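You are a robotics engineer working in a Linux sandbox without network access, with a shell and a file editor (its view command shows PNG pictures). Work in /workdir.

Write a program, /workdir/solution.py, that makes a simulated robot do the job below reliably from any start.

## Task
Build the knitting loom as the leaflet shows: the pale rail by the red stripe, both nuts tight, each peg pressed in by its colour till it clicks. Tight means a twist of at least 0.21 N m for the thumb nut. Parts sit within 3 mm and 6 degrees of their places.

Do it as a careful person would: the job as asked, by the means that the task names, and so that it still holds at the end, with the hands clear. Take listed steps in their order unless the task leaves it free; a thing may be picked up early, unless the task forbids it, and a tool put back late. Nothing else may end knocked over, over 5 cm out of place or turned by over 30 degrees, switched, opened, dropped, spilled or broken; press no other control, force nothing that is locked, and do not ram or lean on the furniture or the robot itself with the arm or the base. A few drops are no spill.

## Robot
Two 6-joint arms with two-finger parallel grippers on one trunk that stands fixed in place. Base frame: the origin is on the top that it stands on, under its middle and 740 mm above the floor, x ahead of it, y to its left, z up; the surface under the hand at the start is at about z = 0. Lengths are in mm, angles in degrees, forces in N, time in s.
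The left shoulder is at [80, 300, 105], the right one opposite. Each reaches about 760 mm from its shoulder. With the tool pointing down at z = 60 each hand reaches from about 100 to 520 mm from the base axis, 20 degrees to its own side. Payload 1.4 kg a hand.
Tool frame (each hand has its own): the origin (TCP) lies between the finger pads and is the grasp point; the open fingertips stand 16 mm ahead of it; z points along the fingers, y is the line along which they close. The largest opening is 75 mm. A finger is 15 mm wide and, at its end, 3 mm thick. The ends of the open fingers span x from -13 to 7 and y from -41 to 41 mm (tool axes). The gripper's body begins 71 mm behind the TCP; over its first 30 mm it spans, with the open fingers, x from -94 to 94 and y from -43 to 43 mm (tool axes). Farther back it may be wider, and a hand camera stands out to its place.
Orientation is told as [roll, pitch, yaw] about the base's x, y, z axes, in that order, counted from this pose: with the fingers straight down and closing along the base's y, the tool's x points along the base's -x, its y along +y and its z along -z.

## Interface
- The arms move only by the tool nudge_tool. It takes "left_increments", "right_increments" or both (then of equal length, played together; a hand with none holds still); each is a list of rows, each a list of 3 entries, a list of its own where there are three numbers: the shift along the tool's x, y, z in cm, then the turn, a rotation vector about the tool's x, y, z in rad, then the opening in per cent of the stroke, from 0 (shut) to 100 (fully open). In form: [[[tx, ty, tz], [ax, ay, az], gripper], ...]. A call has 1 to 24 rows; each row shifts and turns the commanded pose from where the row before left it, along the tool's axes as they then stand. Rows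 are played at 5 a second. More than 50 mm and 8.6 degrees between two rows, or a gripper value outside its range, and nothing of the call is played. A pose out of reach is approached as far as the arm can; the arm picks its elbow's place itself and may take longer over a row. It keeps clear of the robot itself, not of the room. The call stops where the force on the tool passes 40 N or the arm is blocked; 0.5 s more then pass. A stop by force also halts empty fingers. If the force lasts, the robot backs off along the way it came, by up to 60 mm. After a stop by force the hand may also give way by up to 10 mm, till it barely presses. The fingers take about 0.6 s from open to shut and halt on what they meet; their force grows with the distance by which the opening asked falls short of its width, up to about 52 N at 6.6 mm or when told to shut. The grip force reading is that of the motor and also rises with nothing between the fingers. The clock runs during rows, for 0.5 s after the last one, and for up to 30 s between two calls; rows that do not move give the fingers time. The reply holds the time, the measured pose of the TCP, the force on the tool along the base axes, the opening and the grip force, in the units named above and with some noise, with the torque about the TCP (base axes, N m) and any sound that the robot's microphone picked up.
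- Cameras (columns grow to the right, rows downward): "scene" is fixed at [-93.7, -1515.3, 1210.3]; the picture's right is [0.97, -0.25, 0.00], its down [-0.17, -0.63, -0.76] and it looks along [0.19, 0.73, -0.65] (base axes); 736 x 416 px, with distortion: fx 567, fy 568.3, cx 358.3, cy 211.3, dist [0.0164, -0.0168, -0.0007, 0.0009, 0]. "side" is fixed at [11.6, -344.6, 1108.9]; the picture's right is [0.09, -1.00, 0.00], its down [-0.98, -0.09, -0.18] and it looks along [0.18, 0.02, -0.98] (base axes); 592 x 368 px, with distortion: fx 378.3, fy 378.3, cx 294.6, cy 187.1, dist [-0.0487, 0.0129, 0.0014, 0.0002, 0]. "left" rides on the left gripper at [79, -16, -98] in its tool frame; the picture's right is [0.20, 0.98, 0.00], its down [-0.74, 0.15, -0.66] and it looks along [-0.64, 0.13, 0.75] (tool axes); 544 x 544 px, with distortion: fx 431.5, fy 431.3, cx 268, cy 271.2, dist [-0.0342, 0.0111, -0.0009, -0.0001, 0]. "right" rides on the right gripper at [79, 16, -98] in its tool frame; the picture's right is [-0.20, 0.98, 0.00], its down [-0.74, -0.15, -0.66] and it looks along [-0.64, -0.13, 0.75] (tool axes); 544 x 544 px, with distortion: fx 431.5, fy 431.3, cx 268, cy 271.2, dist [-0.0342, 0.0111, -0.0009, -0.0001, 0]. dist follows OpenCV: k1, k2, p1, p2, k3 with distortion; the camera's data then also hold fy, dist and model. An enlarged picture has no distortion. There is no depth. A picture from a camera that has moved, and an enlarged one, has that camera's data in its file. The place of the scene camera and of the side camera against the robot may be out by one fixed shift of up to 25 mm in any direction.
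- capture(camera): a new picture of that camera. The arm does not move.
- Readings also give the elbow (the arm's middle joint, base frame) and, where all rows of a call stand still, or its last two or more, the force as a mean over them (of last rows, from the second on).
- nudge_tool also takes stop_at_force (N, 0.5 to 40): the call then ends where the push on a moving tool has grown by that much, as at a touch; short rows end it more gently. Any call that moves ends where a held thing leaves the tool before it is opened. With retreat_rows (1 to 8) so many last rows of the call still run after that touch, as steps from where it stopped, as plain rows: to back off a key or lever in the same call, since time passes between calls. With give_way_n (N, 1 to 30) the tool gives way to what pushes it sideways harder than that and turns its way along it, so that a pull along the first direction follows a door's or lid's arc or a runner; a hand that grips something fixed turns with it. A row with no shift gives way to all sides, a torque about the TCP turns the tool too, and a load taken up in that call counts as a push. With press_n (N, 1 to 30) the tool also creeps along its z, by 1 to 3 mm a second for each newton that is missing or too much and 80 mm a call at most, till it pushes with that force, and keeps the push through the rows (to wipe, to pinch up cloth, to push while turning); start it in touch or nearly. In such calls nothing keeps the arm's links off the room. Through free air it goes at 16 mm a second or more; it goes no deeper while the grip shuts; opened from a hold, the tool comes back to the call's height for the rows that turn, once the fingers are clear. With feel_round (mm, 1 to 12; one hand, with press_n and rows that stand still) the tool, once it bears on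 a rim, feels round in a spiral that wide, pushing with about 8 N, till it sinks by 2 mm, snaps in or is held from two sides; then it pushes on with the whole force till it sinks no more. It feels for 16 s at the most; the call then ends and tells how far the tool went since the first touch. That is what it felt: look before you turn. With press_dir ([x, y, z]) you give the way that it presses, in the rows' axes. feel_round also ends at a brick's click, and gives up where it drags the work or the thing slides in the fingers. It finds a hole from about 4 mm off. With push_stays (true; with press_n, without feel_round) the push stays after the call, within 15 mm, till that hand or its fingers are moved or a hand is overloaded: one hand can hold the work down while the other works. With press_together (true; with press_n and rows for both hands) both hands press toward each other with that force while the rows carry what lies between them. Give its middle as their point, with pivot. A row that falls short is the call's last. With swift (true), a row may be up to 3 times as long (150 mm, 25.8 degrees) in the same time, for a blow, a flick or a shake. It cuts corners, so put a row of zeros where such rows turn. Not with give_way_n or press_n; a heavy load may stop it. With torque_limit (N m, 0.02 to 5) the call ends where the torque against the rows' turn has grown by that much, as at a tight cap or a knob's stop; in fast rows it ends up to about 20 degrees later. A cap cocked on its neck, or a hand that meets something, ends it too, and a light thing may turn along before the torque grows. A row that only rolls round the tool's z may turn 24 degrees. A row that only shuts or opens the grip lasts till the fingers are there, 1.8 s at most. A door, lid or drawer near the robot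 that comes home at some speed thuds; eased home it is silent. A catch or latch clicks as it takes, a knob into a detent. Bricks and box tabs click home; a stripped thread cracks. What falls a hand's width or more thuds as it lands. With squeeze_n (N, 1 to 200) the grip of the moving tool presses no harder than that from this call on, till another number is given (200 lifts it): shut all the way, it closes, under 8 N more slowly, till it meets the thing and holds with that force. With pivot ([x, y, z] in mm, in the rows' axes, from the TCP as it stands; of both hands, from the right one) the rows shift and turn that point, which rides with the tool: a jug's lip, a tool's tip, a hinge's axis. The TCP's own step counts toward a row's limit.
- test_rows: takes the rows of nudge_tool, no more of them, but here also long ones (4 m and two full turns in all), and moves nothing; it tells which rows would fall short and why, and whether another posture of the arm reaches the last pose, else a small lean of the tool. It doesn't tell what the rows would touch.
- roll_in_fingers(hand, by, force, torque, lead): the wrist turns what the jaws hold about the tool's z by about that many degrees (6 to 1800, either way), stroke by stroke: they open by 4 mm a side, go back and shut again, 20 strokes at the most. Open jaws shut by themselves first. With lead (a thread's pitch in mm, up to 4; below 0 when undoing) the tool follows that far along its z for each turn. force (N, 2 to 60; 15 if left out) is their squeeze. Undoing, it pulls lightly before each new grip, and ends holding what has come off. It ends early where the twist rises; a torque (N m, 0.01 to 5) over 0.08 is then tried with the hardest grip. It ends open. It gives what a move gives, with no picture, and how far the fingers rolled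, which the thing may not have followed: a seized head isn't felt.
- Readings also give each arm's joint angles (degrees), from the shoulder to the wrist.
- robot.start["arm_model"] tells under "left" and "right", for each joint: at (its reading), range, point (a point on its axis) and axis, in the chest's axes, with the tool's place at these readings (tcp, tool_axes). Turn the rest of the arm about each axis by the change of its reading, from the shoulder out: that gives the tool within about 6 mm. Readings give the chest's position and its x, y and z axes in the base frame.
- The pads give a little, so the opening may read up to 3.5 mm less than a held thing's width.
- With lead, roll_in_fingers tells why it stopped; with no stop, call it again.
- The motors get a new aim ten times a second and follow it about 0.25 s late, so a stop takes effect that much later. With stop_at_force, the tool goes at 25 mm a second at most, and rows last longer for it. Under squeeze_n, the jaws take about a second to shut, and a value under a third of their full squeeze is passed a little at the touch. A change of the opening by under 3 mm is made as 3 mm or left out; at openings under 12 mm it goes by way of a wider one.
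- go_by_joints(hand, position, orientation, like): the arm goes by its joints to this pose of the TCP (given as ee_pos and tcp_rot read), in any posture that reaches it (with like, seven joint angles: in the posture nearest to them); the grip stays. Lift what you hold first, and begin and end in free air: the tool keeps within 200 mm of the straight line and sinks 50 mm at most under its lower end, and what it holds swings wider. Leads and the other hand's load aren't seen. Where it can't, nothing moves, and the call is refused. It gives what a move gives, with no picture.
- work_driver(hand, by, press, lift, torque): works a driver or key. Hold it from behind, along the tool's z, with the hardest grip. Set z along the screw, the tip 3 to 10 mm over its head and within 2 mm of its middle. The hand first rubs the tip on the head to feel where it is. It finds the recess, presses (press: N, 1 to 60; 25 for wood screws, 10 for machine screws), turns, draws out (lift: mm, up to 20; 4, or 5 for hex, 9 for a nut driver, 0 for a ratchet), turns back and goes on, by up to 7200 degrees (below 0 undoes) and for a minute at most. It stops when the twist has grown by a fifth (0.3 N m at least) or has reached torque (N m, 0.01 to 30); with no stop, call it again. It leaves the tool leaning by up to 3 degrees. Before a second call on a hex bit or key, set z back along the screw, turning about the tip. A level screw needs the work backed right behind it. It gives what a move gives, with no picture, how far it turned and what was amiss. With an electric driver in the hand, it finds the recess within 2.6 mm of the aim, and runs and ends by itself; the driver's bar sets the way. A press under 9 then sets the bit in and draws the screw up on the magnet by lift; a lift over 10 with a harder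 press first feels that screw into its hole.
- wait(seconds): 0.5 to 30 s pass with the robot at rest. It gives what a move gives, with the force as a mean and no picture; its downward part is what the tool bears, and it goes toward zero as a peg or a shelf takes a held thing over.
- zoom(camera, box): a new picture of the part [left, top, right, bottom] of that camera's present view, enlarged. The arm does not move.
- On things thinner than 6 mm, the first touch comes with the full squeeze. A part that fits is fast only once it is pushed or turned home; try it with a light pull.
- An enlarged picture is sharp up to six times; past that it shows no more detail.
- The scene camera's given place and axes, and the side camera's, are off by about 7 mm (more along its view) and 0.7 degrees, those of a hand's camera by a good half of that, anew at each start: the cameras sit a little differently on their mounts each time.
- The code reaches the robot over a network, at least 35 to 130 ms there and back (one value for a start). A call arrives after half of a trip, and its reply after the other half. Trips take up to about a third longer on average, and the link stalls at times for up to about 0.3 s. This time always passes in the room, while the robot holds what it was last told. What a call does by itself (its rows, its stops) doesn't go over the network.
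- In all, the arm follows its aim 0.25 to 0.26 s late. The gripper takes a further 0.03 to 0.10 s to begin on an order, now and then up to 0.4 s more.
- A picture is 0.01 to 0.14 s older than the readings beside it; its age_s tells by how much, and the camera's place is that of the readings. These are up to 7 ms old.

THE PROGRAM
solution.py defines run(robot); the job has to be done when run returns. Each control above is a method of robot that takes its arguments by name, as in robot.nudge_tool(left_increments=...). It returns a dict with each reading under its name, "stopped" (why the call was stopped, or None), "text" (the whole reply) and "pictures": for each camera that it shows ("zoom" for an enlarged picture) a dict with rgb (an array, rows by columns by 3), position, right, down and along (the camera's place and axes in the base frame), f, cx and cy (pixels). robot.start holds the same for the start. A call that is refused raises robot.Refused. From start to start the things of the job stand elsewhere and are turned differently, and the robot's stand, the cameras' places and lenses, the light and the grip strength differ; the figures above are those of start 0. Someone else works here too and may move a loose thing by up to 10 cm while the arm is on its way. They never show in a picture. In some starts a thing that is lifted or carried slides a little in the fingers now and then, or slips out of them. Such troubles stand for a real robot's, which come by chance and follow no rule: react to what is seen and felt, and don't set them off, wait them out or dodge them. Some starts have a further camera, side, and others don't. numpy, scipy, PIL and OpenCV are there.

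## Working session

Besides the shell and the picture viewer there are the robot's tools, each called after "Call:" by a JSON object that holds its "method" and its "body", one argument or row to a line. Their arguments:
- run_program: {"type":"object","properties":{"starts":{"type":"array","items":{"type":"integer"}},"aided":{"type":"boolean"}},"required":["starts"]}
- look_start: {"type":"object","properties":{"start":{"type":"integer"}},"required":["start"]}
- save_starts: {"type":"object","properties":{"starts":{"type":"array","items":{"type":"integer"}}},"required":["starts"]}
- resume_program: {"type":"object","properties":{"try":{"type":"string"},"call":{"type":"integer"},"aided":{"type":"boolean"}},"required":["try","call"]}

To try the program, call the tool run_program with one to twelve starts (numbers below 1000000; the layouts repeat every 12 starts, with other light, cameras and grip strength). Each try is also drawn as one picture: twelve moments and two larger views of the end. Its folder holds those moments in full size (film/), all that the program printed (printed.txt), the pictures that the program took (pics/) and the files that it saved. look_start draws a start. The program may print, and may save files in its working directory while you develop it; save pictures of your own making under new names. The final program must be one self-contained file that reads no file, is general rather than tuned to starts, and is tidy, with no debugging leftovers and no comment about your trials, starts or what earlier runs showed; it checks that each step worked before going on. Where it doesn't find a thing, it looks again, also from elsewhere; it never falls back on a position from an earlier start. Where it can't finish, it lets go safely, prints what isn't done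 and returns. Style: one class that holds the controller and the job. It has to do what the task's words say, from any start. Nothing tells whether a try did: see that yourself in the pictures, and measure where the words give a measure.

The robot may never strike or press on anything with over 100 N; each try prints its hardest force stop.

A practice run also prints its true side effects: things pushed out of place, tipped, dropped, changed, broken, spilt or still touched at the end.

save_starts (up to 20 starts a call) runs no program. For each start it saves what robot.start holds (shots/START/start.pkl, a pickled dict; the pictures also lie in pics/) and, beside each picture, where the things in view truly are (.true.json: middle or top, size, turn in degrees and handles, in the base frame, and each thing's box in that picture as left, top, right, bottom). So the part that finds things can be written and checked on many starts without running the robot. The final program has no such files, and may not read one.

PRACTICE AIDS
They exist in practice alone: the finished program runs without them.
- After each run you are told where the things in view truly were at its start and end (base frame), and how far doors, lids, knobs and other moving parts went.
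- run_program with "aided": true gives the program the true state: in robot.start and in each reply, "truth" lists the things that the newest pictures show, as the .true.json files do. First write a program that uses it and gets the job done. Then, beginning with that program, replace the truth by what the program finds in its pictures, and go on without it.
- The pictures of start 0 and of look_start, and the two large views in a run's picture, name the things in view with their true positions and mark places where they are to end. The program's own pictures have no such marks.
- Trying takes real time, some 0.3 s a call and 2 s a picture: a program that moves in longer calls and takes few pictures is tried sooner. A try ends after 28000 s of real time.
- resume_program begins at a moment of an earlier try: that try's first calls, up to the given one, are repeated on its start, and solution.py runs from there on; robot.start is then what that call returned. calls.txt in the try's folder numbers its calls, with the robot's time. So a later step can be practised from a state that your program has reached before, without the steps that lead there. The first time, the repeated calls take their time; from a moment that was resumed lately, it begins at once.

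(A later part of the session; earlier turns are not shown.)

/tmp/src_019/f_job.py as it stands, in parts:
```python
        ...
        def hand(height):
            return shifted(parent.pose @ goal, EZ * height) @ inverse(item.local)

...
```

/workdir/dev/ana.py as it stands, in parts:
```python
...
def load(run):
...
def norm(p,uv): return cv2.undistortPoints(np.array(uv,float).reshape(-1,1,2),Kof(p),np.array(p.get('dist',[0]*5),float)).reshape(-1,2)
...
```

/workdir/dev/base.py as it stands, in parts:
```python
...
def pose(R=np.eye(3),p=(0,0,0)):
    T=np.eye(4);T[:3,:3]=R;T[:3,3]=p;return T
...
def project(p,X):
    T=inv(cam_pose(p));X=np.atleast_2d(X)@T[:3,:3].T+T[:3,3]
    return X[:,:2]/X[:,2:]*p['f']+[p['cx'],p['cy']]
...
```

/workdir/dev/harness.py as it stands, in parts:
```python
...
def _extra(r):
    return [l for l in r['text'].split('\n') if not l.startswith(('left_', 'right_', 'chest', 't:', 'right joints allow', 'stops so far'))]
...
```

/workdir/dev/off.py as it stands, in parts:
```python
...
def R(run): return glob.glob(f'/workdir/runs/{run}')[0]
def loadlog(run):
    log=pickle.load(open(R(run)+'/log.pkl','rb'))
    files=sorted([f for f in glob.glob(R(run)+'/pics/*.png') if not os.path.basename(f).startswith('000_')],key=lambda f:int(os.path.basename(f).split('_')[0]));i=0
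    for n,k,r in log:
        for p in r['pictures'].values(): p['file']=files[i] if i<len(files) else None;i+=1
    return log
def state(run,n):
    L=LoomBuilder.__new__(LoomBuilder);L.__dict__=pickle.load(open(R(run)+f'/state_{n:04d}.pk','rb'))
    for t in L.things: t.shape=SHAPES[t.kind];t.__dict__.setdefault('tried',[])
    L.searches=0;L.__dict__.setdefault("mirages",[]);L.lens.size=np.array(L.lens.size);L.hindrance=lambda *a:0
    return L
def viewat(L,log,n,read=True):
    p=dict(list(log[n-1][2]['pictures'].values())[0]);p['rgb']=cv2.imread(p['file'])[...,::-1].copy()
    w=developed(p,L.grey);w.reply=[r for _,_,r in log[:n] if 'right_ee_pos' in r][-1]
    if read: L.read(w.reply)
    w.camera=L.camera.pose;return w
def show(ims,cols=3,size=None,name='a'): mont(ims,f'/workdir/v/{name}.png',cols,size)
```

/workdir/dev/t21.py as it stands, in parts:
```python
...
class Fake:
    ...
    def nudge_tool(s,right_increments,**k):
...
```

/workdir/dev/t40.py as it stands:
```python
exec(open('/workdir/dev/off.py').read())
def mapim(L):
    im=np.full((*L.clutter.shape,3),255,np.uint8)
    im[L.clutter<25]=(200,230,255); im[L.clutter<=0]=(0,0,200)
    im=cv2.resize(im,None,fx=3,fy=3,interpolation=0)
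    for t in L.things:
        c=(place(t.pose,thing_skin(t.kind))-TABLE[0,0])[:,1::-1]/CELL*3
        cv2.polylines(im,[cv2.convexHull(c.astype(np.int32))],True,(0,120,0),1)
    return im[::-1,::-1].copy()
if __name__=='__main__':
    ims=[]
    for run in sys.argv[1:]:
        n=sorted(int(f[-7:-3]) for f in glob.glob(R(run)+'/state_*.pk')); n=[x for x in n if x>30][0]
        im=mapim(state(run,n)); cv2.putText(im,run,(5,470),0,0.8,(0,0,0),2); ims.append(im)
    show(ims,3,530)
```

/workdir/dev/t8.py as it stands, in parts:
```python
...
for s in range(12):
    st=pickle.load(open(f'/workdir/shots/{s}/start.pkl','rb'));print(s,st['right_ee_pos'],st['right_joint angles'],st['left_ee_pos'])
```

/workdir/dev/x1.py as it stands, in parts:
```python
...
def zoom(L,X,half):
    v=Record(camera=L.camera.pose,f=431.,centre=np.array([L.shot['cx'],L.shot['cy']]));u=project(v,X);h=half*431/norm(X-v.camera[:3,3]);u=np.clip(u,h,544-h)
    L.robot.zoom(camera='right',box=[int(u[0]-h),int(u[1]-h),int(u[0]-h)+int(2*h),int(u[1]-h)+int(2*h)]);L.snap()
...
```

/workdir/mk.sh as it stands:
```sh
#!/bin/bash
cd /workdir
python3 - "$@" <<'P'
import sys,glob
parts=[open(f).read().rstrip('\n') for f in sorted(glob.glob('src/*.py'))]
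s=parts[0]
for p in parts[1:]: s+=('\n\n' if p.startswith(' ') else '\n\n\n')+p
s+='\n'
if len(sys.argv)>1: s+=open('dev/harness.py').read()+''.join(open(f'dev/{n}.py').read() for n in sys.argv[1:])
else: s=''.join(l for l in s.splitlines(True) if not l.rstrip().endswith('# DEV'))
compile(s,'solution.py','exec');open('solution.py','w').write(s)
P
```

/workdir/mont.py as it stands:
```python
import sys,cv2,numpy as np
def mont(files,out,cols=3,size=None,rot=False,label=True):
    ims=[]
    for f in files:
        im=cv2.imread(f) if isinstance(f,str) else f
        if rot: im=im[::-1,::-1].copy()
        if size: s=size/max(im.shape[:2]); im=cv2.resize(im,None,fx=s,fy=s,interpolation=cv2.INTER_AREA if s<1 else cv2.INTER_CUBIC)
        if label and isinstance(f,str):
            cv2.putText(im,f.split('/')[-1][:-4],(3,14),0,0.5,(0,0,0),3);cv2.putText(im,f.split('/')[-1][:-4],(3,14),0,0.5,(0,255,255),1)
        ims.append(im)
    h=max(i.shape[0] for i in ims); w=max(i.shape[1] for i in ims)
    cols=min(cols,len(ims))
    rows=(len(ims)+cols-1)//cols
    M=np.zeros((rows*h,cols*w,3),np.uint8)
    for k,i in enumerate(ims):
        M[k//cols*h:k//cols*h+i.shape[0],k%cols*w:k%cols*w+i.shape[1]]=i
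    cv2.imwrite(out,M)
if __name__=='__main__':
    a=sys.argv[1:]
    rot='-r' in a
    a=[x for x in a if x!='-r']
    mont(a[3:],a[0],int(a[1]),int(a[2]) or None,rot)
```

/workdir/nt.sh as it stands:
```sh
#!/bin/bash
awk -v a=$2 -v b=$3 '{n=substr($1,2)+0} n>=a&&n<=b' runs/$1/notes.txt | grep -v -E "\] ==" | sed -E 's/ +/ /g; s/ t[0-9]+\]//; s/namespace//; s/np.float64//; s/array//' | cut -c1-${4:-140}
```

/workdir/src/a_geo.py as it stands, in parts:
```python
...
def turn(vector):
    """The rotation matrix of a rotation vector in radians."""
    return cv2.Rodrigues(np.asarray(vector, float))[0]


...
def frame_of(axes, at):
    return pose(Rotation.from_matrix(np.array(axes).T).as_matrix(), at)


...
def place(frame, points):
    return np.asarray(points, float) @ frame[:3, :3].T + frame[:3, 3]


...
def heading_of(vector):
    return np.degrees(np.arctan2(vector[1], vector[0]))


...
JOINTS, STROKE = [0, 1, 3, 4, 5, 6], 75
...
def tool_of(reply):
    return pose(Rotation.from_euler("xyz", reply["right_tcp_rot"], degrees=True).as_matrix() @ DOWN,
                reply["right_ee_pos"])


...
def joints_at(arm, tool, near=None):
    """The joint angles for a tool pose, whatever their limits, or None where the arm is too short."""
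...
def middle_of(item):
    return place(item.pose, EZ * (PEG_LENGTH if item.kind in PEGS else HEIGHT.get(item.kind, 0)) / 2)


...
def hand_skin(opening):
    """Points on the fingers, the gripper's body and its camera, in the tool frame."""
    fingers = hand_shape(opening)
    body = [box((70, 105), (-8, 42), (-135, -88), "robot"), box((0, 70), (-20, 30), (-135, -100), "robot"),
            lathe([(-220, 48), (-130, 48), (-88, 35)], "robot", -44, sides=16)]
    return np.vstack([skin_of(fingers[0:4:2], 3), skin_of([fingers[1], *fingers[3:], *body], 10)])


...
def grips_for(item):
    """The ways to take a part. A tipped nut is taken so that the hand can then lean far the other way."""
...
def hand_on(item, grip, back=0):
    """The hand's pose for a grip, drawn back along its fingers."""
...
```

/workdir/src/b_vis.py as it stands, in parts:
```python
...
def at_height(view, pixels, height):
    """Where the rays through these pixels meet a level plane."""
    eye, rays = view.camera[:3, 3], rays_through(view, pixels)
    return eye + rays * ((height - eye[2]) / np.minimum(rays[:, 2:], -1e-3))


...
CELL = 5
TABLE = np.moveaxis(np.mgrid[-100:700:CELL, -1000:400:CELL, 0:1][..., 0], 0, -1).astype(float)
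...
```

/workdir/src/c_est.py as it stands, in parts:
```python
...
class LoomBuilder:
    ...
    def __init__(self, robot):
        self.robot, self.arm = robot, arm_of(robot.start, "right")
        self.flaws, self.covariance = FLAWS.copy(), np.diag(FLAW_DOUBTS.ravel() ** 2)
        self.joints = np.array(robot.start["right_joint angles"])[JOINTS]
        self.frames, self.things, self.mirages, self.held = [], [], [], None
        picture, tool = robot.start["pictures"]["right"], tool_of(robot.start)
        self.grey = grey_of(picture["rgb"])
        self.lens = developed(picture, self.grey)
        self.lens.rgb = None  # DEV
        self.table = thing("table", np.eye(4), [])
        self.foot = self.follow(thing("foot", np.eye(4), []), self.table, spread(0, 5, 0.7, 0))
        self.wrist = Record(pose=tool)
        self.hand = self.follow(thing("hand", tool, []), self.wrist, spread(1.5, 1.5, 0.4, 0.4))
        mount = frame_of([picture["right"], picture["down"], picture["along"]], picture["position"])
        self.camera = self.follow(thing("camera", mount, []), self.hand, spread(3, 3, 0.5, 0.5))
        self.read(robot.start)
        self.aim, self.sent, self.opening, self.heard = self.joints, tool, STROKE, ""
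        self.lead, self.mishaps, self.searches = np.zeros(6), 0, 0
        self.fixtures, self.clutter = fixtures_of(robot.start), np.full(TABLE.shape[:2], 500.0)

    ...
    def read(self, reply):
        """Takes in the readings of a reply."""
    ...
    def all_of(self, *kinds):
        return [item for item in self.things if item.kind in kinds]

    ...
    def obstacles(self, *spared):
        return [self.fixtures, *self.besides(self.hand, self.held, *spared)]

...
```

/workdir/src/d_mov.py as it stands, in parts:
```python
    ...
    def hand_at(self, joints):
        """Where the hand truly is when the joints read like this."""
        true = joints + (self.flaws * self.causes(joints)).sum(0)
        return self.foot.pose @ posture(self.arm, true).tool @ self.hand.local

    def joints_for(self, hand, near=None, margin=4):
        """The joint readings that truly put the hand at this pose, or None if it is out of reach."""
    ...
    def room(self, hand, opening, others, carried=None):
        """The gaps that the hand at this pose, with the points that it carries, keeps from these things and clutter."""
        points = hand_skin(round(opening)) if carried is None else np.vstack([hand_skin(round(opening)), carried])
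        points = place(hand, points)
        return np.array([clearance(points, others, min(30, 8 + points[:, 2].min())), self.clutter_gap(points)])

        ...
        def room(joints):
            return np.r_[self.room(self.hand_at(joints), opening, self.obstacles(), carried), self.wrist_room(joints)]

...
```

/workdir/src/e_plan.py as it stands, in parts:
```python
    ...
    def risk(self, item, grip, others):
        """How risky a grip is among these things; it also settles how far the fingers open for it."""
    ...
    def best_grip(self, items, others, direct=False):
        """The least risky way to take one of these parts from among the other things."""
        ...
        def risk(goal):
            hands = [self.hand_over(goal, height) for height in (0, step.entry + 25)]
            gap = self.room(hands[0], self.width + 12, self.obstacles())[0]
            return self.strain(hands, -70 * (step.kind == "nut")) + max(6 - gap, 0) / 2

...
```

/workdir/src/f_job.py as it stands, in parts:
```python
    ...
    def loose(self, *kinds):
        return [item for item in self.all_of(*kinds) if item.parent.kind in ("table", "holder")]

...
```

View /workdir/v/a.png

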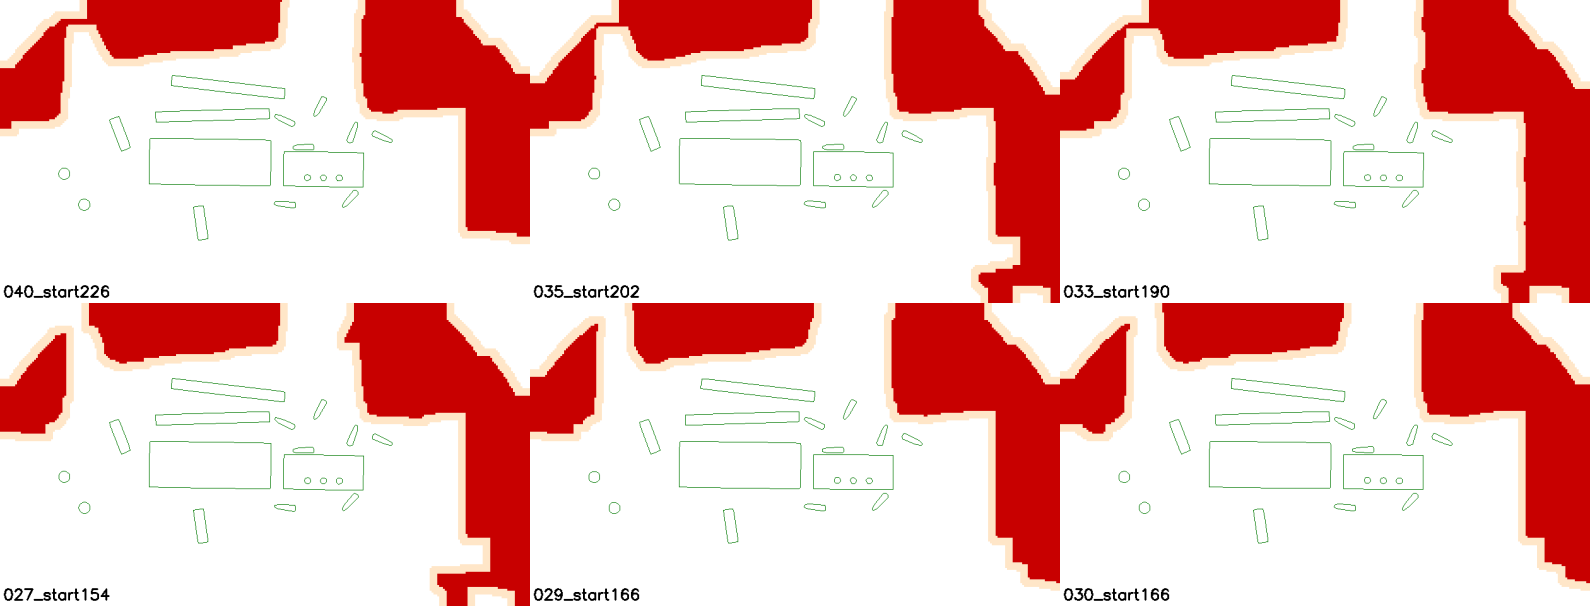

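```bash
cd /workdir && ./nt.sh 040_start227 984 1042 150; cat > solution.py <<'P'
def run(robot):
    print({k: v for k, v in robot.start.items() if k.startswith('right_') or k == 'stopped'})
    for c in ('scene', 'side', 'right'): robot.capture(camera=c)
    robot.zoom(camera='scene', box=[330, 0, 590, 240])
P
```

```text
[984 left teal True True [-0.09 0.02 1.83 -0.53 -0.21 -0. ]
[984 STEP peg 3 of the pale rail
[988 pick orange [ 255.42 -593.29 6.89] 5.14 (spot=([ 0., 0., 51.]), width=16, opening=30, heading=0, lean=0, skew=18, cant=0, direct=True, cost=3.0)
[1002 at grip [-0.27 1.11 -0.09 0.01 -0.06 -0. ] [-0.3, -0.2, 1.9]
[1006 surprise holder table 109.59 144 1.0 [ 0.68 -1.1 -0.99 0.1 -0.07 0.1 ]
[1007 TROUBLE the held part doesn't show in the fingers
[1014 swivel [80. 0. 0.] [1.42 0.82 8.08] [-0.96 -0.26 -0.13]
[1017 sw [-1.46 0.54 -1.25 -0.09 -0.15 0.34] 15.6 [4.5, 0.6, -0.6]
[1018 sw [ 1. 1.51 -1.86 -0.12 -0.12 -0.04] 15.6 [1.4, 0.6, -3.0]
[1019 sw [ 1.67 1.15 -1.78 -0.04 -0.4 -0.12] 15.6 [5.1, 0.6, -1.0]
[1020 sw [ 3.86 0.46 -0.9 0.05 -0.69 0.21] 15.6 [4.7, 0.7, 1.4]
[1021 sw [ 4.05 -0.13 -0.75 -0.05 -1. 0.11] 15.6 [4.7, 0.1, 1.4]
[1022 sw [ 2.24 -0.44 -1.73 -0.33 -0.3 0.79] 15.6 [-5.1, 0.0, -2.3]
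[1024 swivelled 14.8 [ 1.14 -0.25 9.05] [-0.14 -0.16 -0.98]
[1026 attempt 0 [0. 0.]
[1034 in orange [ 0.42 0.35 9.27 -0.25 0.12] 3.6
[1035 in orange [ 0.31 0.03 6.77 -0.25 0.13] 4.3
[1036 press 4.77 [ 0.79 -0.26 4.87 -0.26 0.03] [-0.06 -0.1 0.02] 12.1
[1037 press 3.27 [ 0.91 -0.32 3.66 -0.16 0.02] [-0.45 0.06 0.05] 12.3
[1038 !! nudge_tool ['heard: snap']
[1038 press 1.77 [ 0.53 -0.48 0.97 -0.26 0.03] [-0.98 0.26 0.08] 11.6
[1042 left orange True True [-0.07 0.02 1.52 -0.14 0.07 0. ]
[1042 STEP peg 4 of the pale rail
```

Call:
{"method": "resume_program", "body": {
  "try": "039_start226",
  "call": 878
}}

```text
start 226: the program ran to its end; ended at 1169 s after 4 calls; force stops 0; side effects: none; picture: runs/041_start226/film.png
truly, at the start (base frame, mm): knitting loom stand middle [280.0, -150.0, 41.0], turned -90.0 degrees; pale rail middle [403.0, -155.0, 11.0], turned -88.0 degrees; dark rail middle [478.0, -195.0, 11.0], turned 84.0 degrees; clamp bar middle [119.0, -127.0, 7.0], turned 99.0 degrees; clamp bar middle [352.0, 89.0, 7.0], turned -68.0 degrees; orange loom peg middle [171.0, -350.0, 7.0], turned 85.0 degrees; teal loom peg middle [323.0, -396.0, 7.0], turned 93.0 degrees; orange loom peg middle [243.0, -408.0, 34.0], turned 90.0 degrees; teal loom peg middle [364.0, -526.0, 7.0], turned 53.0 degrees; orange loom peg middle [187.0, -521.0, 7.0], turned -148.0 degrees; teal loom peg middle [243.0, -450.0, 34.0], turned 90.0 degrees; orange loom peg middle [393.0, -345.0, 7.0], turned 67.0 degrees; teal loom peg middle [352.0, -604.0, 7.0], turned -114.0 degrees; orange loom peg middle [430.0, -437.0, 7.0], turned 153.0 degrees; teal loom peg middle [243.0, -492.0, 34.0], turned 90.0 degrees; thumb nut middle [163.0, 180.0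, 8.0], turned 153.0 degrees
truly, at the end (base frame, mm): knitting loom stand middle [280.0, -150.0, 41.0], turned -90.0 degrees; pale rail middle [252.0, -151.0, 45.0], turned -90.0 degrees; dark rail middle [308.0, -151.0, 45.0], turned 90.0 degrees; clamp bar middle [279.0, -21.0, 63.0], turned 90.0 degrees; clamp bar middle [279.0, -280.0, 63.0], turned -90.0 degrees; orange loom peg middle [172.0, -249.0, 7.0], turned 24.0 degrees; teal loom peg middle [323.0, -396.0, 7.0], turned 93.0 degrees; orange loom peg middle [308.0, -191.0, 72.0], turned 169.0 degrees; teal loom peg middle [364.0, -526.0, 7.0], turned 53.0 degrees; orange loom peg middle [187.0, -521.0, 7.0], turned -148.0 degrees; teal loom peg middle [308.0, -151.0, 73.0], turned 172.0 degrees; orange loom peg middle [393.0, -345.0, 7.0], turned 67.0 degrees; teal loom peg middle [352.0, -604.0, 7.0], turned -114.0 degrees; orange loom peg middle [307.0, -111.0, 73.0], turned -155.0 degrees; teal loom peg middle [308.0, -231.0, 72.0], turned -169.0 degrees; thumb nut middle [280.0, -20.0, 77.0], turned -144.0 degrees
{'stopped': None, 'right_ee_pos': [388.2, -618.3, 181.7], 'right_tcp_rot': [14.9, -6.2, -111.1], 'right_force': [4.6, -4.1, 2.5], 'right_torque': [0.03, 0.02, 0.04], 'right_width': 29.7, 'right_gripper_force': 0.0, 'right_joint angles': [-49.6, 36.9, 0.0, 43.2, 83.9, 88.2, 60.9], 'right_elbow': [176.1, -435.9, 315.9]}
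```

```bash
cd /workdir && cp final_039.keep solution.py; python3 mont.py v/a.png 2 700 runs/041*/pics/*.png
```

```text
(no output)
```

View /workdir/v/a.png

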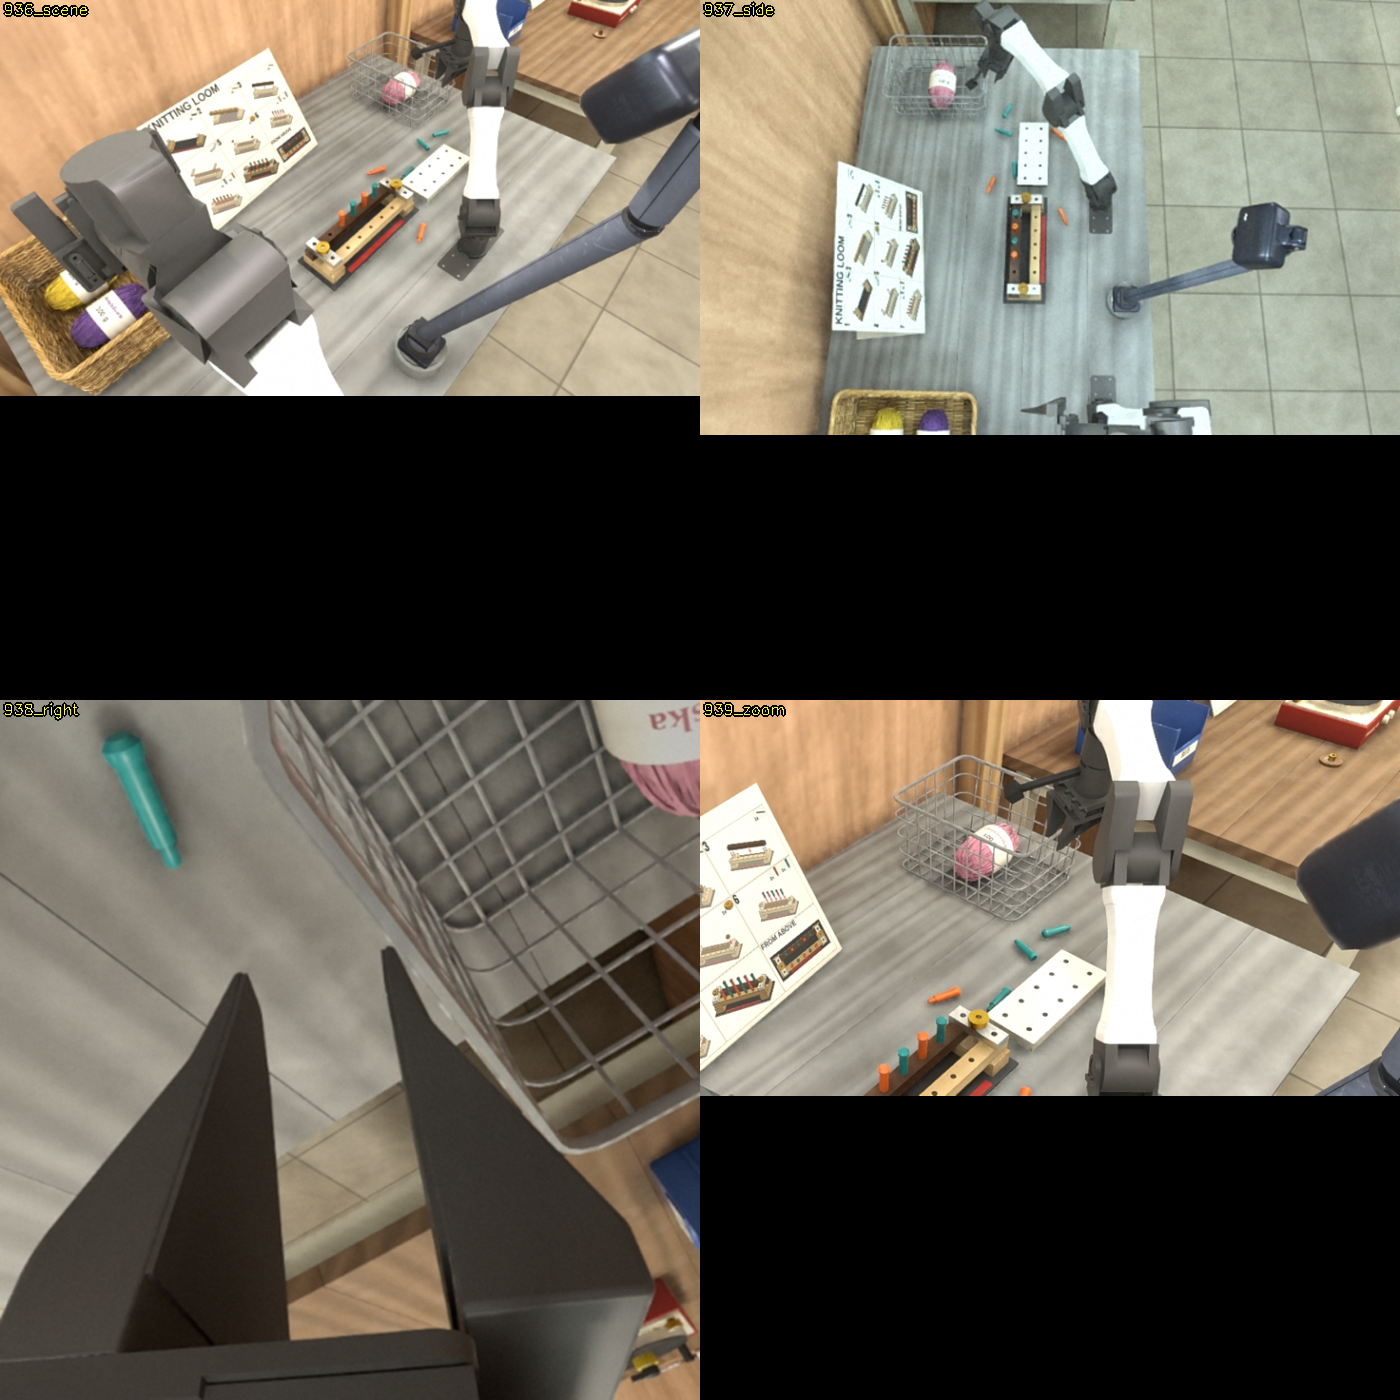

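```bash
cd /workdir && ls shots | tr '\n' ' '; ls shots/10 shots/10/pics 2>/dev/null; python3 - <<'P'
import json,glob
for s in range(12):
    seen={}
    for f in glob.glob(f'/workdir/shots/{s}/**/*.true.json',recursive=True):
        j=json.load(open(f)); j=j if isinstance(j,list) else j.get('things',j)
        for t in j:
            if not any(w in t['name'] for w in ('peg','rail','bar','nut','stand')): seen[t['name']+str(t.get('centre'))]=t
    print(s,[(t['name'],t.get('centre'),t.get('size'),t.get('yaw')) for t in seen.values() if 'wool' not in t['name'] or 'basket' in t['name']])
P
cat > dev/t41.py <<'P'
exec(open('/workdir/dev/off.py').read())
run='040_start226'
n=max(x for x in (int(f[-7:-3]) for f in glob.glob(R(run)+'/state_*.pk')) if x<882);L=state(run,n);print(n,L.all_of('stand')[0].pose[:3,3],heading_of(L.all_of('stand')[0].pose[:3,0]))
for it in L.loose('teal'):
    b=L.best_grip([it],L.obstacles());g=b.grip
    print(middle_of(it),b.risk,g.heading,g.lean,g.skew,g.cant,[L.room(hand_on(it,g,k),g.opening,[])[1] for k in(0,50)])
it=min(L.loose('teal'),key=lambda t:t.pose[1,3])
for g in list(grips_for(it))[:15]:
    r=L.risk(it,g,L.obstacles(it));print(g.lean,g.skew,g.cant,round(r,2),[L.room(hand_on(it,g,k),g.opening,[])[1] for k in(0,50)],L.joints_for(hand_on(it,g,50)))
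for y in range(-720,-520,20):
    j=int((y+1000)/5);print(y,-100+5*np.flatnonzero(L.clutter[:,j]<=0)[:1])
P
python3 dev/t41.py
```

```text
0 1 10 11 12 13 14 15 16 17 18 19 2 3 4 5 6 7 8 9 shots/10:
pics
start.pkl

shots/10/pics:
000_left.json
000_left.png
000_left.true.json
000_right.json
000_right.png
000_right.true.json
000_scene.json
000_scene.png
000_scene.true.json
000_side.json
000_side.png
000_side.true.json
0 []
1 []
2 []
3 []
4 []
5 []
6 []
7 []
8 []
9 []
10 []
11 []
872 [ 271.64 -154.52   -0.27] -90.75628634592115
[ 311.02 -401.12    6.77] 7.221017052060036 90 0 0 0 [np.float64(111.8914794921875), np.float64(111.8914794921875)]
[ 350.71 -531.8     6.7 ] 5.966231152074804 180 15 0 0 [np.float64(20.0), np.float64(32.95349884033203)]
[ 337.77 -609.9     6.87] 6.170351764805867 180 0 0 0 [np.float64(17.984500885009766), np.float64(17.984500885009766)]
0 0 0 6.57 [np.float64(7.0), np.float64(10.984498977661133)] [ -39.14   28.31   80.7    68.86   88.18 -108.25]
0 18 0 inf [np.float64(-5.0), np.float64(-5.0)] None
0 -18 0 25.4 [np.float64(-10.984498977661133), np.float64(-7.0)] [-38.98  31.27  76.16  70.42  88.23 -90.08]
0 0 12 5.21 [np.float64(24.9844970703125), np.float64(35.968997955322266)] [ -41.15   15.22   99.98   51.02   84.66 -110.1 ]
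0 0 -12 inf [np.float64(-25.0), np.float64(-30.0)] None
15 0 0 inf [np.float64(-14.0), np.float64(-14.0)] None
15 18 0 inf [np.float64(-10.0), np.float64(-10.0)] None
15 -18 0 21.54 [np.float64(-7.0), np.float64(-7.0)] [-47.4   31.86  74.26  72.99  73.23 -98.62]
15 0 12 inf [np.float64(5.0), np.float64(14.0)] None
15 0 -12 inf [np.float64(-25.0), np.float64(-30.984498977661133)] None
-15 0 0 5.3 [np.float64(10.0), np.float64(10.0)] [ -30.9    26.     88.42   61.75  103.12 -100.32]
-15 18 0 inf [np.float64(-5.0), np.float64(5.0)] None
-15 -18 0 22.04 [np.float64(-7.0), np.float64(-7.0)] [-31.08  34.42  75.46  71.09 103.   -81.81]
-15 0 12 5.64 [np.float64(25.0), np.float64(35.0)] [ -32.06   13.01  107.31   43.16  101.01 -104.63]
-15 0 -12 36.11 [np.float64(-10.984498977661133), np.float64(-20.0)] [-30.34  41.38  64.95  82.62 104.13 -96.24]
-720 [410]
-700 [410]
-680 [410]
-660 [410]
-640 [400]
-620 [400]
-600 [405]
-580 [410]
-560 [480]
-540 []
```

```bash
cd /workdir && cat > dev/t42.py <<'P'
exec(open('/workdir/dev/off.py').read())
run='040_start226';L=state(run,49);log=loadlog(run)
caps=[i+1 for i,(n,k,r) in enumerate(log) if n=='capture']
ims=[]
for n in [caps[11],caps[12],caps[20]]+[c for c in caps if 1041<c<1062][:2]+[c for c in caps if 882<c<900][:1]:
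    w=viewat(L,log,n);im=np.clip(w.rgb[...,::-1]*255,0,255).astype(np.uint8).copy()
    for (x0,y0,z,c) in ((410,-568,0,(0,0,255)),(410-float(sys.argv[1]),-568+float(sys.argv[2]),float(sys.argv[3]),(0,255,0))):
        P=np.vstack([np.linspace((x0,-760,z),(x0,y0,z),40),np.linspace((x0,y0,z),(650,y0,z),40)])
        for u in project(w,P): cv2.circle(im,tuple(int(x) for x in np.clip(u,-9999,9999)),2,c,-1)
    ims.append(im[::-1,::-1].copy())
show(ims,3,500)
P
python3 dev/t42.py 20 20 130
```

```text
(no output)
```

View /workdir/v/a.png

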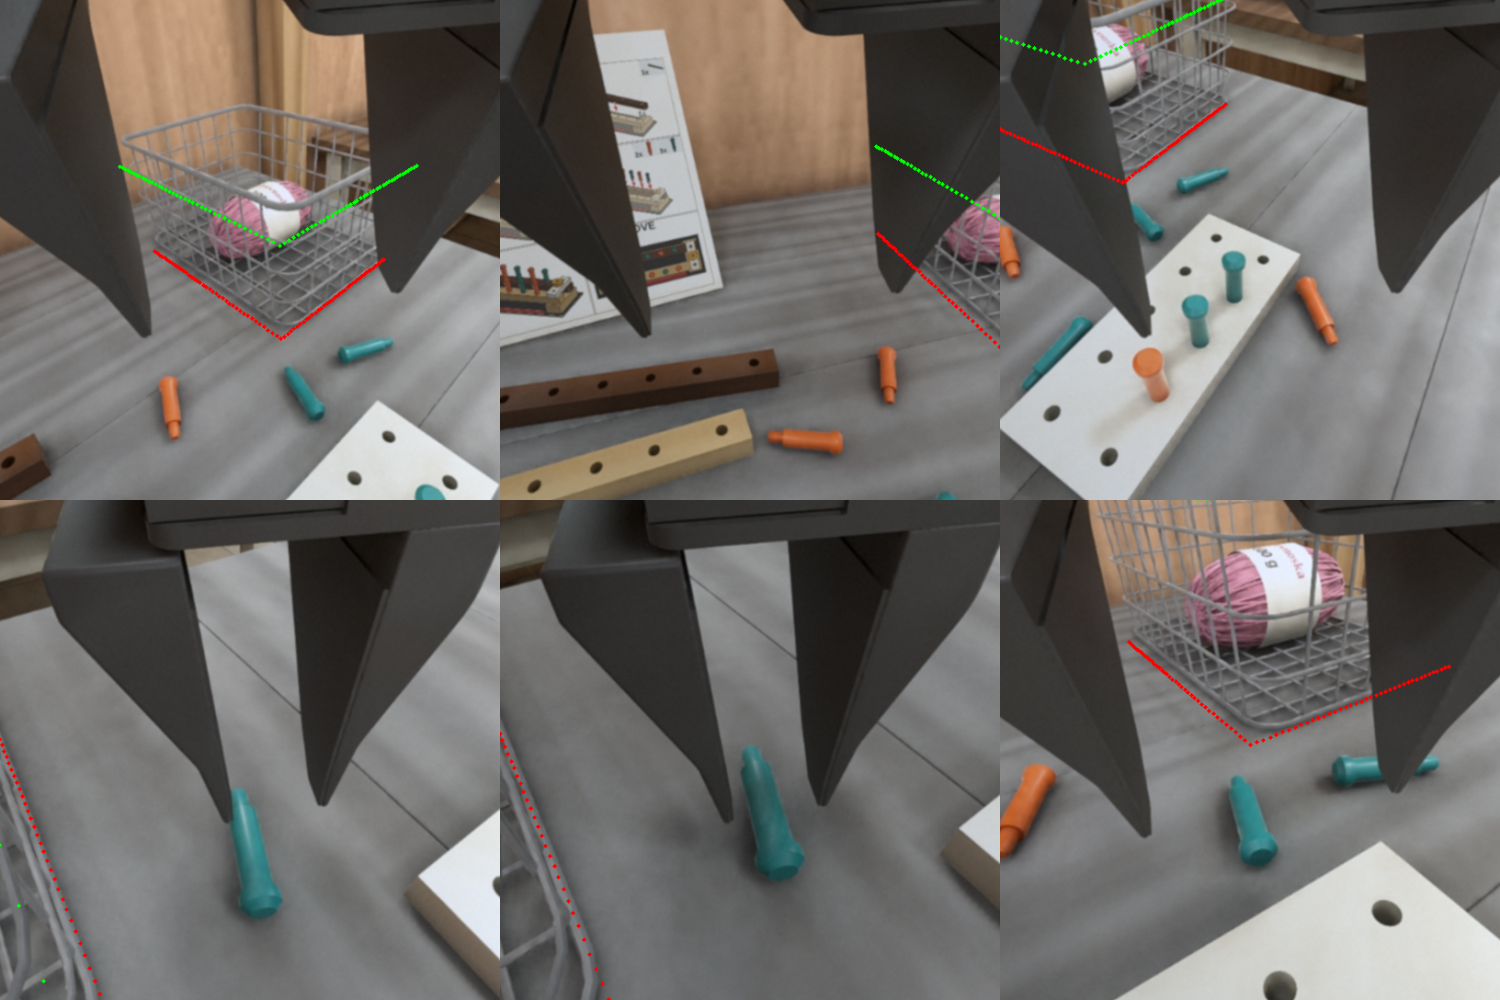

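```bash
cd /workdir && cat > dev/t43.py <<'P'
exec(open('/workdir/dev/off.py').read())
run='040_start226';L=state(run,49);log=loadlog(run)
caps=[i+1 for i,(n,k,r) in enumerate(log) if n=='capture']
w=viewat(L,log,caps[11])
# rim pixels in the flipped 500 px picture
px=543-np.array([[372,166],[330,186],[305,198],[250,199],[190,170],[130,143]])*544/500
for z in(140,150,160,170,180): print(z,at_height(w,px,z)[:,:2].round().tolist())
L.read({'right_ee_pos': [388.2, -618.3, 181.7], 'right_tcp_rot': [14.9, -6.2, -111.1], 'right_force': [4.6, -4.1, 2.5],'right_width': 29.7,'right_joint angles': [-49.6, 36.9, 0.0, 43.2, 83.9, 88.2, 60.9]})
w.camera=L.camera.pose;print(L.hand.pose[:3,3])
px=np.array([[262,50],[400,235],[530,420]])*544/700
for z in(140,150,160,170,180): print(z,at_height(w,px,z)[:,:2].round().tolist())
ims=[]
for s in range(12):
    p=pickle.load(open(f'/workdir/shots/{s}/start.pkl','rb'))['pictures']['scene']
    v=Record(camera=frame_of([p['right'],p['down'],p['along']],p['position']),f=p['f'],centre=np.array([p['cx'],p['cy']]))
    c=project(v,np.array([480,-560,60.]));r=330*p['f']/norm(np.array([480,-560,60.])-p['position'])
    im=cv2.warpAffine(p['rgb'][...,::-1].copy(),np.array([[2*r/330,0,c[0]-r],[0,2*r/330,c[1]-r*.8]]),(330,264),flags=cv2.INTER_CUBIC|cv2.WARP_INVERSE_MAP);cv2.putText(im,str(s),(5,20),0,.7,(0,255,255),2);ims.append(im)
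show(ims,4)
P
python3 dev/t43.py
```

```text
140 [[411.0, -707.0], [413.0, -641.0], [414.0, -607.0], [450.0, -574.0], [550.0, -581.0], [687.0, -586.0]]
150 [[398.0, -685.0], [400.0, -623.0], [401.0, -591.0], [435.0, -561.0], [528.0, -566.0], [656.0, -571.0]]
160 [[385.0, -663.0], [387.0, -605.0], [388.0, -576.0], [419.0, -547.0], [506.0, -552.0], [625.0, -557.0]]
170 [[372.0, -640.0], [374.0, -587.0], [375.0, -560.0], [404.0, -533.0], [484.0, -538.0], [595.0, -542.0]]
180 [[359.0, -618.0], [361.0, -569.0], [362.0, -544.0], [388.0, -519.0], [462.0, -524.0], [564.0, -528.0]]
[ 376.02 -622.73  173.5 ]
140 [[399.0, -585.0], [398.0, -641.0], [393.0, -753.0]]
150 [[399.0, -582.0], [398.0, -633.0], [394.0, -736.0]]
160 [[400.0, -580.0], [399.0, -626.0], [396.0, -719.0]]
170 [[401.0, -577.0], [400.0, -618.0], [397.0, -702.0]]
180 [[402.0, -574.0], [401.0, -611.0], [398.0, -685.0]]
```

View /workdir/v/a.png

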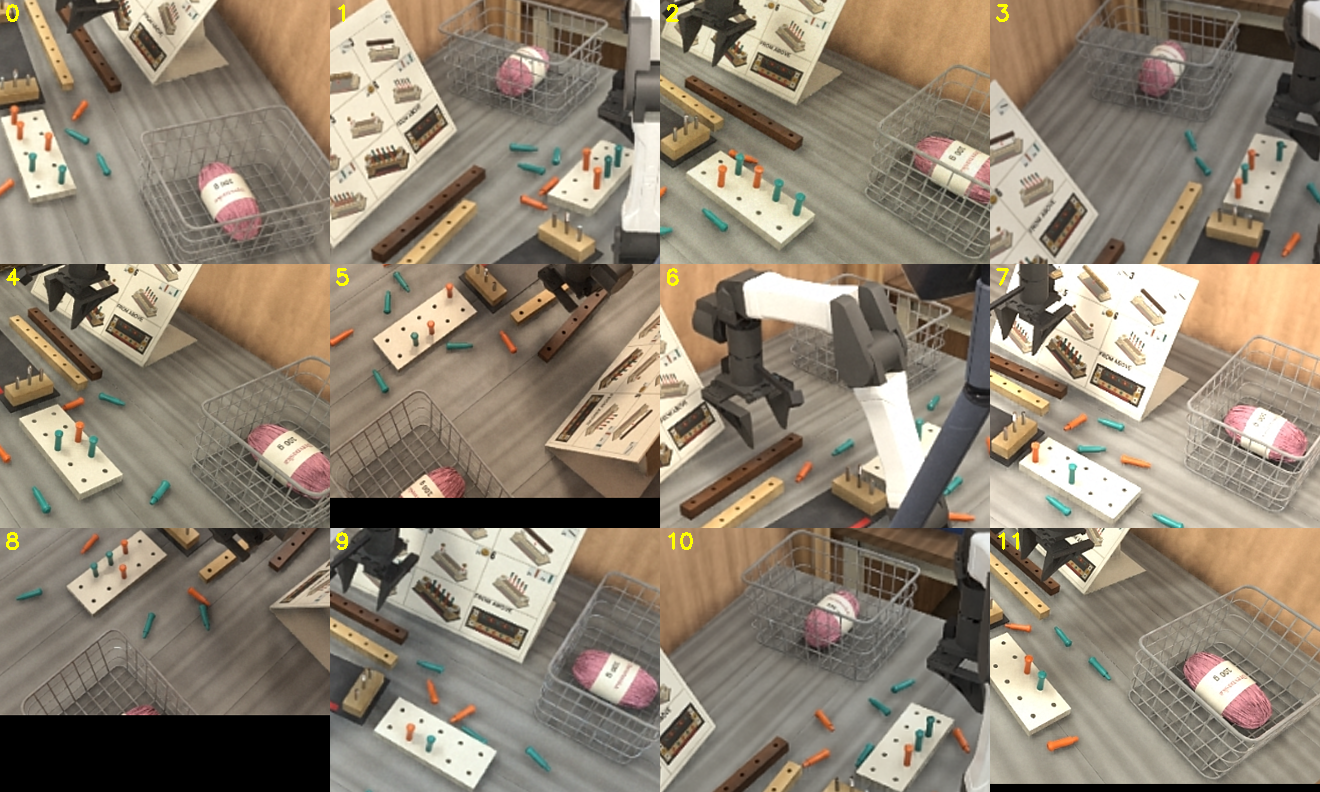

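```bash
cd /workdir && python3 - <<'P'
import re,glob,numpy as np
rows=[]
for f in sorted(glob.glob('runs/03[1-5]_*/notes.txt')+glob.glob('runs/040_*/notes.txt')):
    L=open(f).read().split('\n')
    for i,l in enumerate(L):
        if 'heard: snap' in l and 'press' in L[i+1]:
            v=[float(x) for x in re.findall(r'-?\d+\.?\d*(?:e-?\d+)?',L[i+1].split('press')[1])]
            rows.append((v[0],v[3],v[-1]))
r=np.array(rows);print(len(r));print(np.percentile(r,[0,1,5,25,50,75,95,99,100],axis=0).T.round(1))
P
cat > dev/t44.py <<'P'
# closest approach to the flared clutter along the commanded paths of logged runs
exec(open('/workdir/dev/off.py').read())
from multiprocessing import Pool
def truegap(L,P):
    c=np.clip(np.rint((P-TABLE[0,0])[:,:2]/CELL),0,np.array(L.clutter.shape)-1).astype(int)
    g=np.maximum(L.clutter[tuple(c.T)]-14*np.minimum(P[:,2],150)/150,P[:,2]-155);i=g.argmin();return g[i],P[i]
def one(run):
    ns=sorted(int(f[-7:-3]) for f in glob.glob(R(run)+'/state_*.pk'));L=state(run,ns[-1]);log=pickle.load(open(R(run)+'/log.pkl','rb'));last=None;out=[]
    for i,(n,k,r) in enumerate(log):
        if n=='nudge_tool' and last is not None and 'right_increments' in k and sum(norm(x[0]) for x in k['right_increments'])>2.5:
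            T=tool_of(last);q=np.array(last['right_joint angles'])[JOINTS];best=(99,0)
            for t,a,g in k['right_increments']:
                T=T@pose(turn(a),10*np.array(t));q2=joints_at(L.arm,T,q)
                if q2 is None: break
                q=q2;x=truegap(L,place(L.hand_at(q),hand_skin(round(max(r['right_width'],0)))))
                if x[0]<best[0]: best=x
            if best[0]<6 and best[1][1]>-800: out.append((i+1,round(best[0]),best[1].round().astype(int).tolist()))
        if 'right_ee_pos' in r: last=r
    return run,sorted(out,key=lambda o:o[1])[:3]
if __name__=='__main__':
    runs=sorted(os.path.basename(d) for a in sys.argv[1:] for d in glob.glob(f'/workdir/runs/{a}_*'))
    for x in Pool(4).map(one,runs): print(*x)
P
nproc; timeout 550 python3 dev/t44.py 035 040
```

```text
360
[[-8.1 -6.1 -4.7 -3.1 -2.1 -0.7  0.4  1.2  1.9]
 [-2.4 -1.9 -1.5 -0.7  0.   0.7  1.5  1.9  2.2]
 [ 7.   8.7  9.4 11.1 12.5 13.9 15.3 17.  18.3]]
2
035_start198 [(1053, 1, [399, -723, 155]), (1058, 4, [398, -746, 148])]
035_start199 [(1328, -22, [500, -530, 130]), (1333, -22, [498, -532, 124]), (1334, -21, [499, -532, 121])]
035_start200 []
035_start201 [(911, -18, [395, -676, 135]), (915, -17, [393, -669, 134]), (918, -15, [393, -668, 102])]
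035_start202 [(846, 2, [393, -569, 129])]
035_start203 []
035_start204 [(237, -4, [498, -97, 145]), (930, -1, [378, -677, 154]), (911, 1, [373, -683, 154])]
035_start205 []
035_start206 []
035_start207 [(104, -4, [519, -57, 150]), (110, -4, [518, -31, 147]), (112, -4, [520, -66, 148])]
035_start208 []
035_start209 [(872, 0, [408, -644, 149])]
040_start226 [(924, -6, [404, -574, 144]), (1066, -4, [388, -623, 149]), (1067, 0, [388, -648, 146])]
040_start227 []
```

```bash
cd /workdir && cat > dev/t45.py <<'P'
exec(open('/workdir/dev/t40.py').read().split("if __name__")[0])
ims=[]
for d in sorted(glob.glob('/workdir/runs/%s_*'%sys.argv[1])):
    run=os.path.basename(d);n=sorted(int(f[-7:-3]) for f in glob.glob(d+'/state_*.pk')); n=[x for x in n if x>30][0]
    im=mapim(state(run,n))[0:300,480:840].copy(); cv2.putText(im,run+' L%d'%(int(run[9:])%12),(5,290),0,0.6,(0,0,0),2); ims.append(im)
show(ims,4)
P
python3 dev/t45.py 035; ./nt.sh 035_start199 1310 1336 190 | head -5; ./nt.sh 035_start201 895 920 190 | head -5
```

```text
[1312 in teal [ 0.34 -0.55 10.42 0.05 -0.04] 2.1
[1313 in teal [-0.06 -0.63 8.62 0.05 -0.04] 5.1
[1314 press 6.62 [ 0.04 0.74 7.64 0.05 -0.13] [ 0.01 0.47 -0.01] 5.2
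[1315 press 5.12 [ 0.07 -0.13 6.06 0.15 -0.13] [-0.05 0.03 0.01] 9.7
[1316 press 3.62 [ 0.08 -0.02 5.56 0.15 -0.14] [-0.18 0.21 0.03] 11.1
[895 in orange [ 0.41 0.46 9.17 -0.11 0.13] 3.9
[896 in orange [ 0.07 0.3 7.34 -0.01 0.12] 3.9
[897 press 5.34 [ 0.34 -0.51 5.87 0.19 0.1 ] [-0.05 -0.28 0.03] 8.9
[898 press 3.84 [ 0.34 -0.06 5.3 0.09 0.11] [-0.4 0.01 0.04] 10.8
[899 press 2.34 [ 0.6 -0.13 3.56 0.19 0.11] [-0.69 -0.02 0.08] 15.7
```

View /workdir/v/a.png

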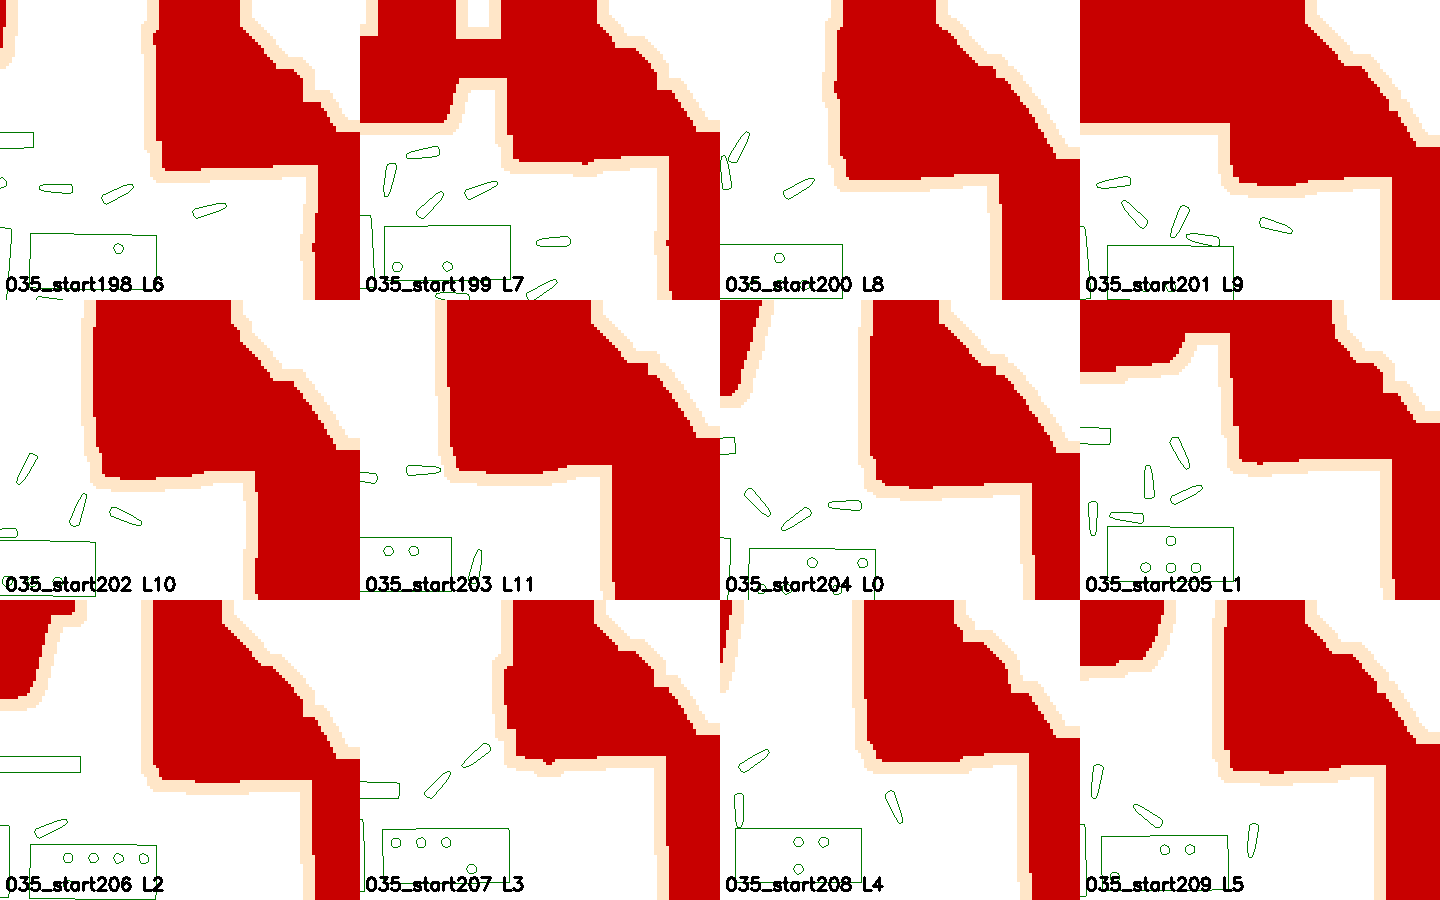

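```bash
cd /workdir && ls runs/040_start227/state_10* | tr '\n' ' '; cat > dev/pk.py <<'P'
def main(robot):
    log = _pk.load(open('/workdir/runs/040_start227/log.pkl', 'rb'))
    def tr(tag):
        r = robot.capture(camera='right'); out = {}
        for c in ('right', 'scene'):
            for t in robot.capture(camera=c).get('truth') or []:
                if 'peg' in t['name'] and abs(t['centre'][0] - 252) < 6 and abs(t['centre'][1] + 150) < 6: out = (t['centre'], t['tilt'])
        print(tag, out)
    for i in range(1035, 1239):
        n, k, _ = log[i]
        if n != 'nudge_tool': continue
        r = robot.nudge_tool(**k)
        if i < 1042 or i + 1 in (1117, 1143, 1210, 1239): tr((i + 1, r['right_force'][2], r['right_ee_pos'][2], _extra(r)))
P
./mk.sh pk
```

```text
runs/040_start227/state_1007.pk runs/040_start227/state_1009.pk runs/040_start227/state_1024.pk runs/040_start227/state_1042.pk runs/040_start227/state_1062.pk runs/040_start227/state_1084.pk 
```

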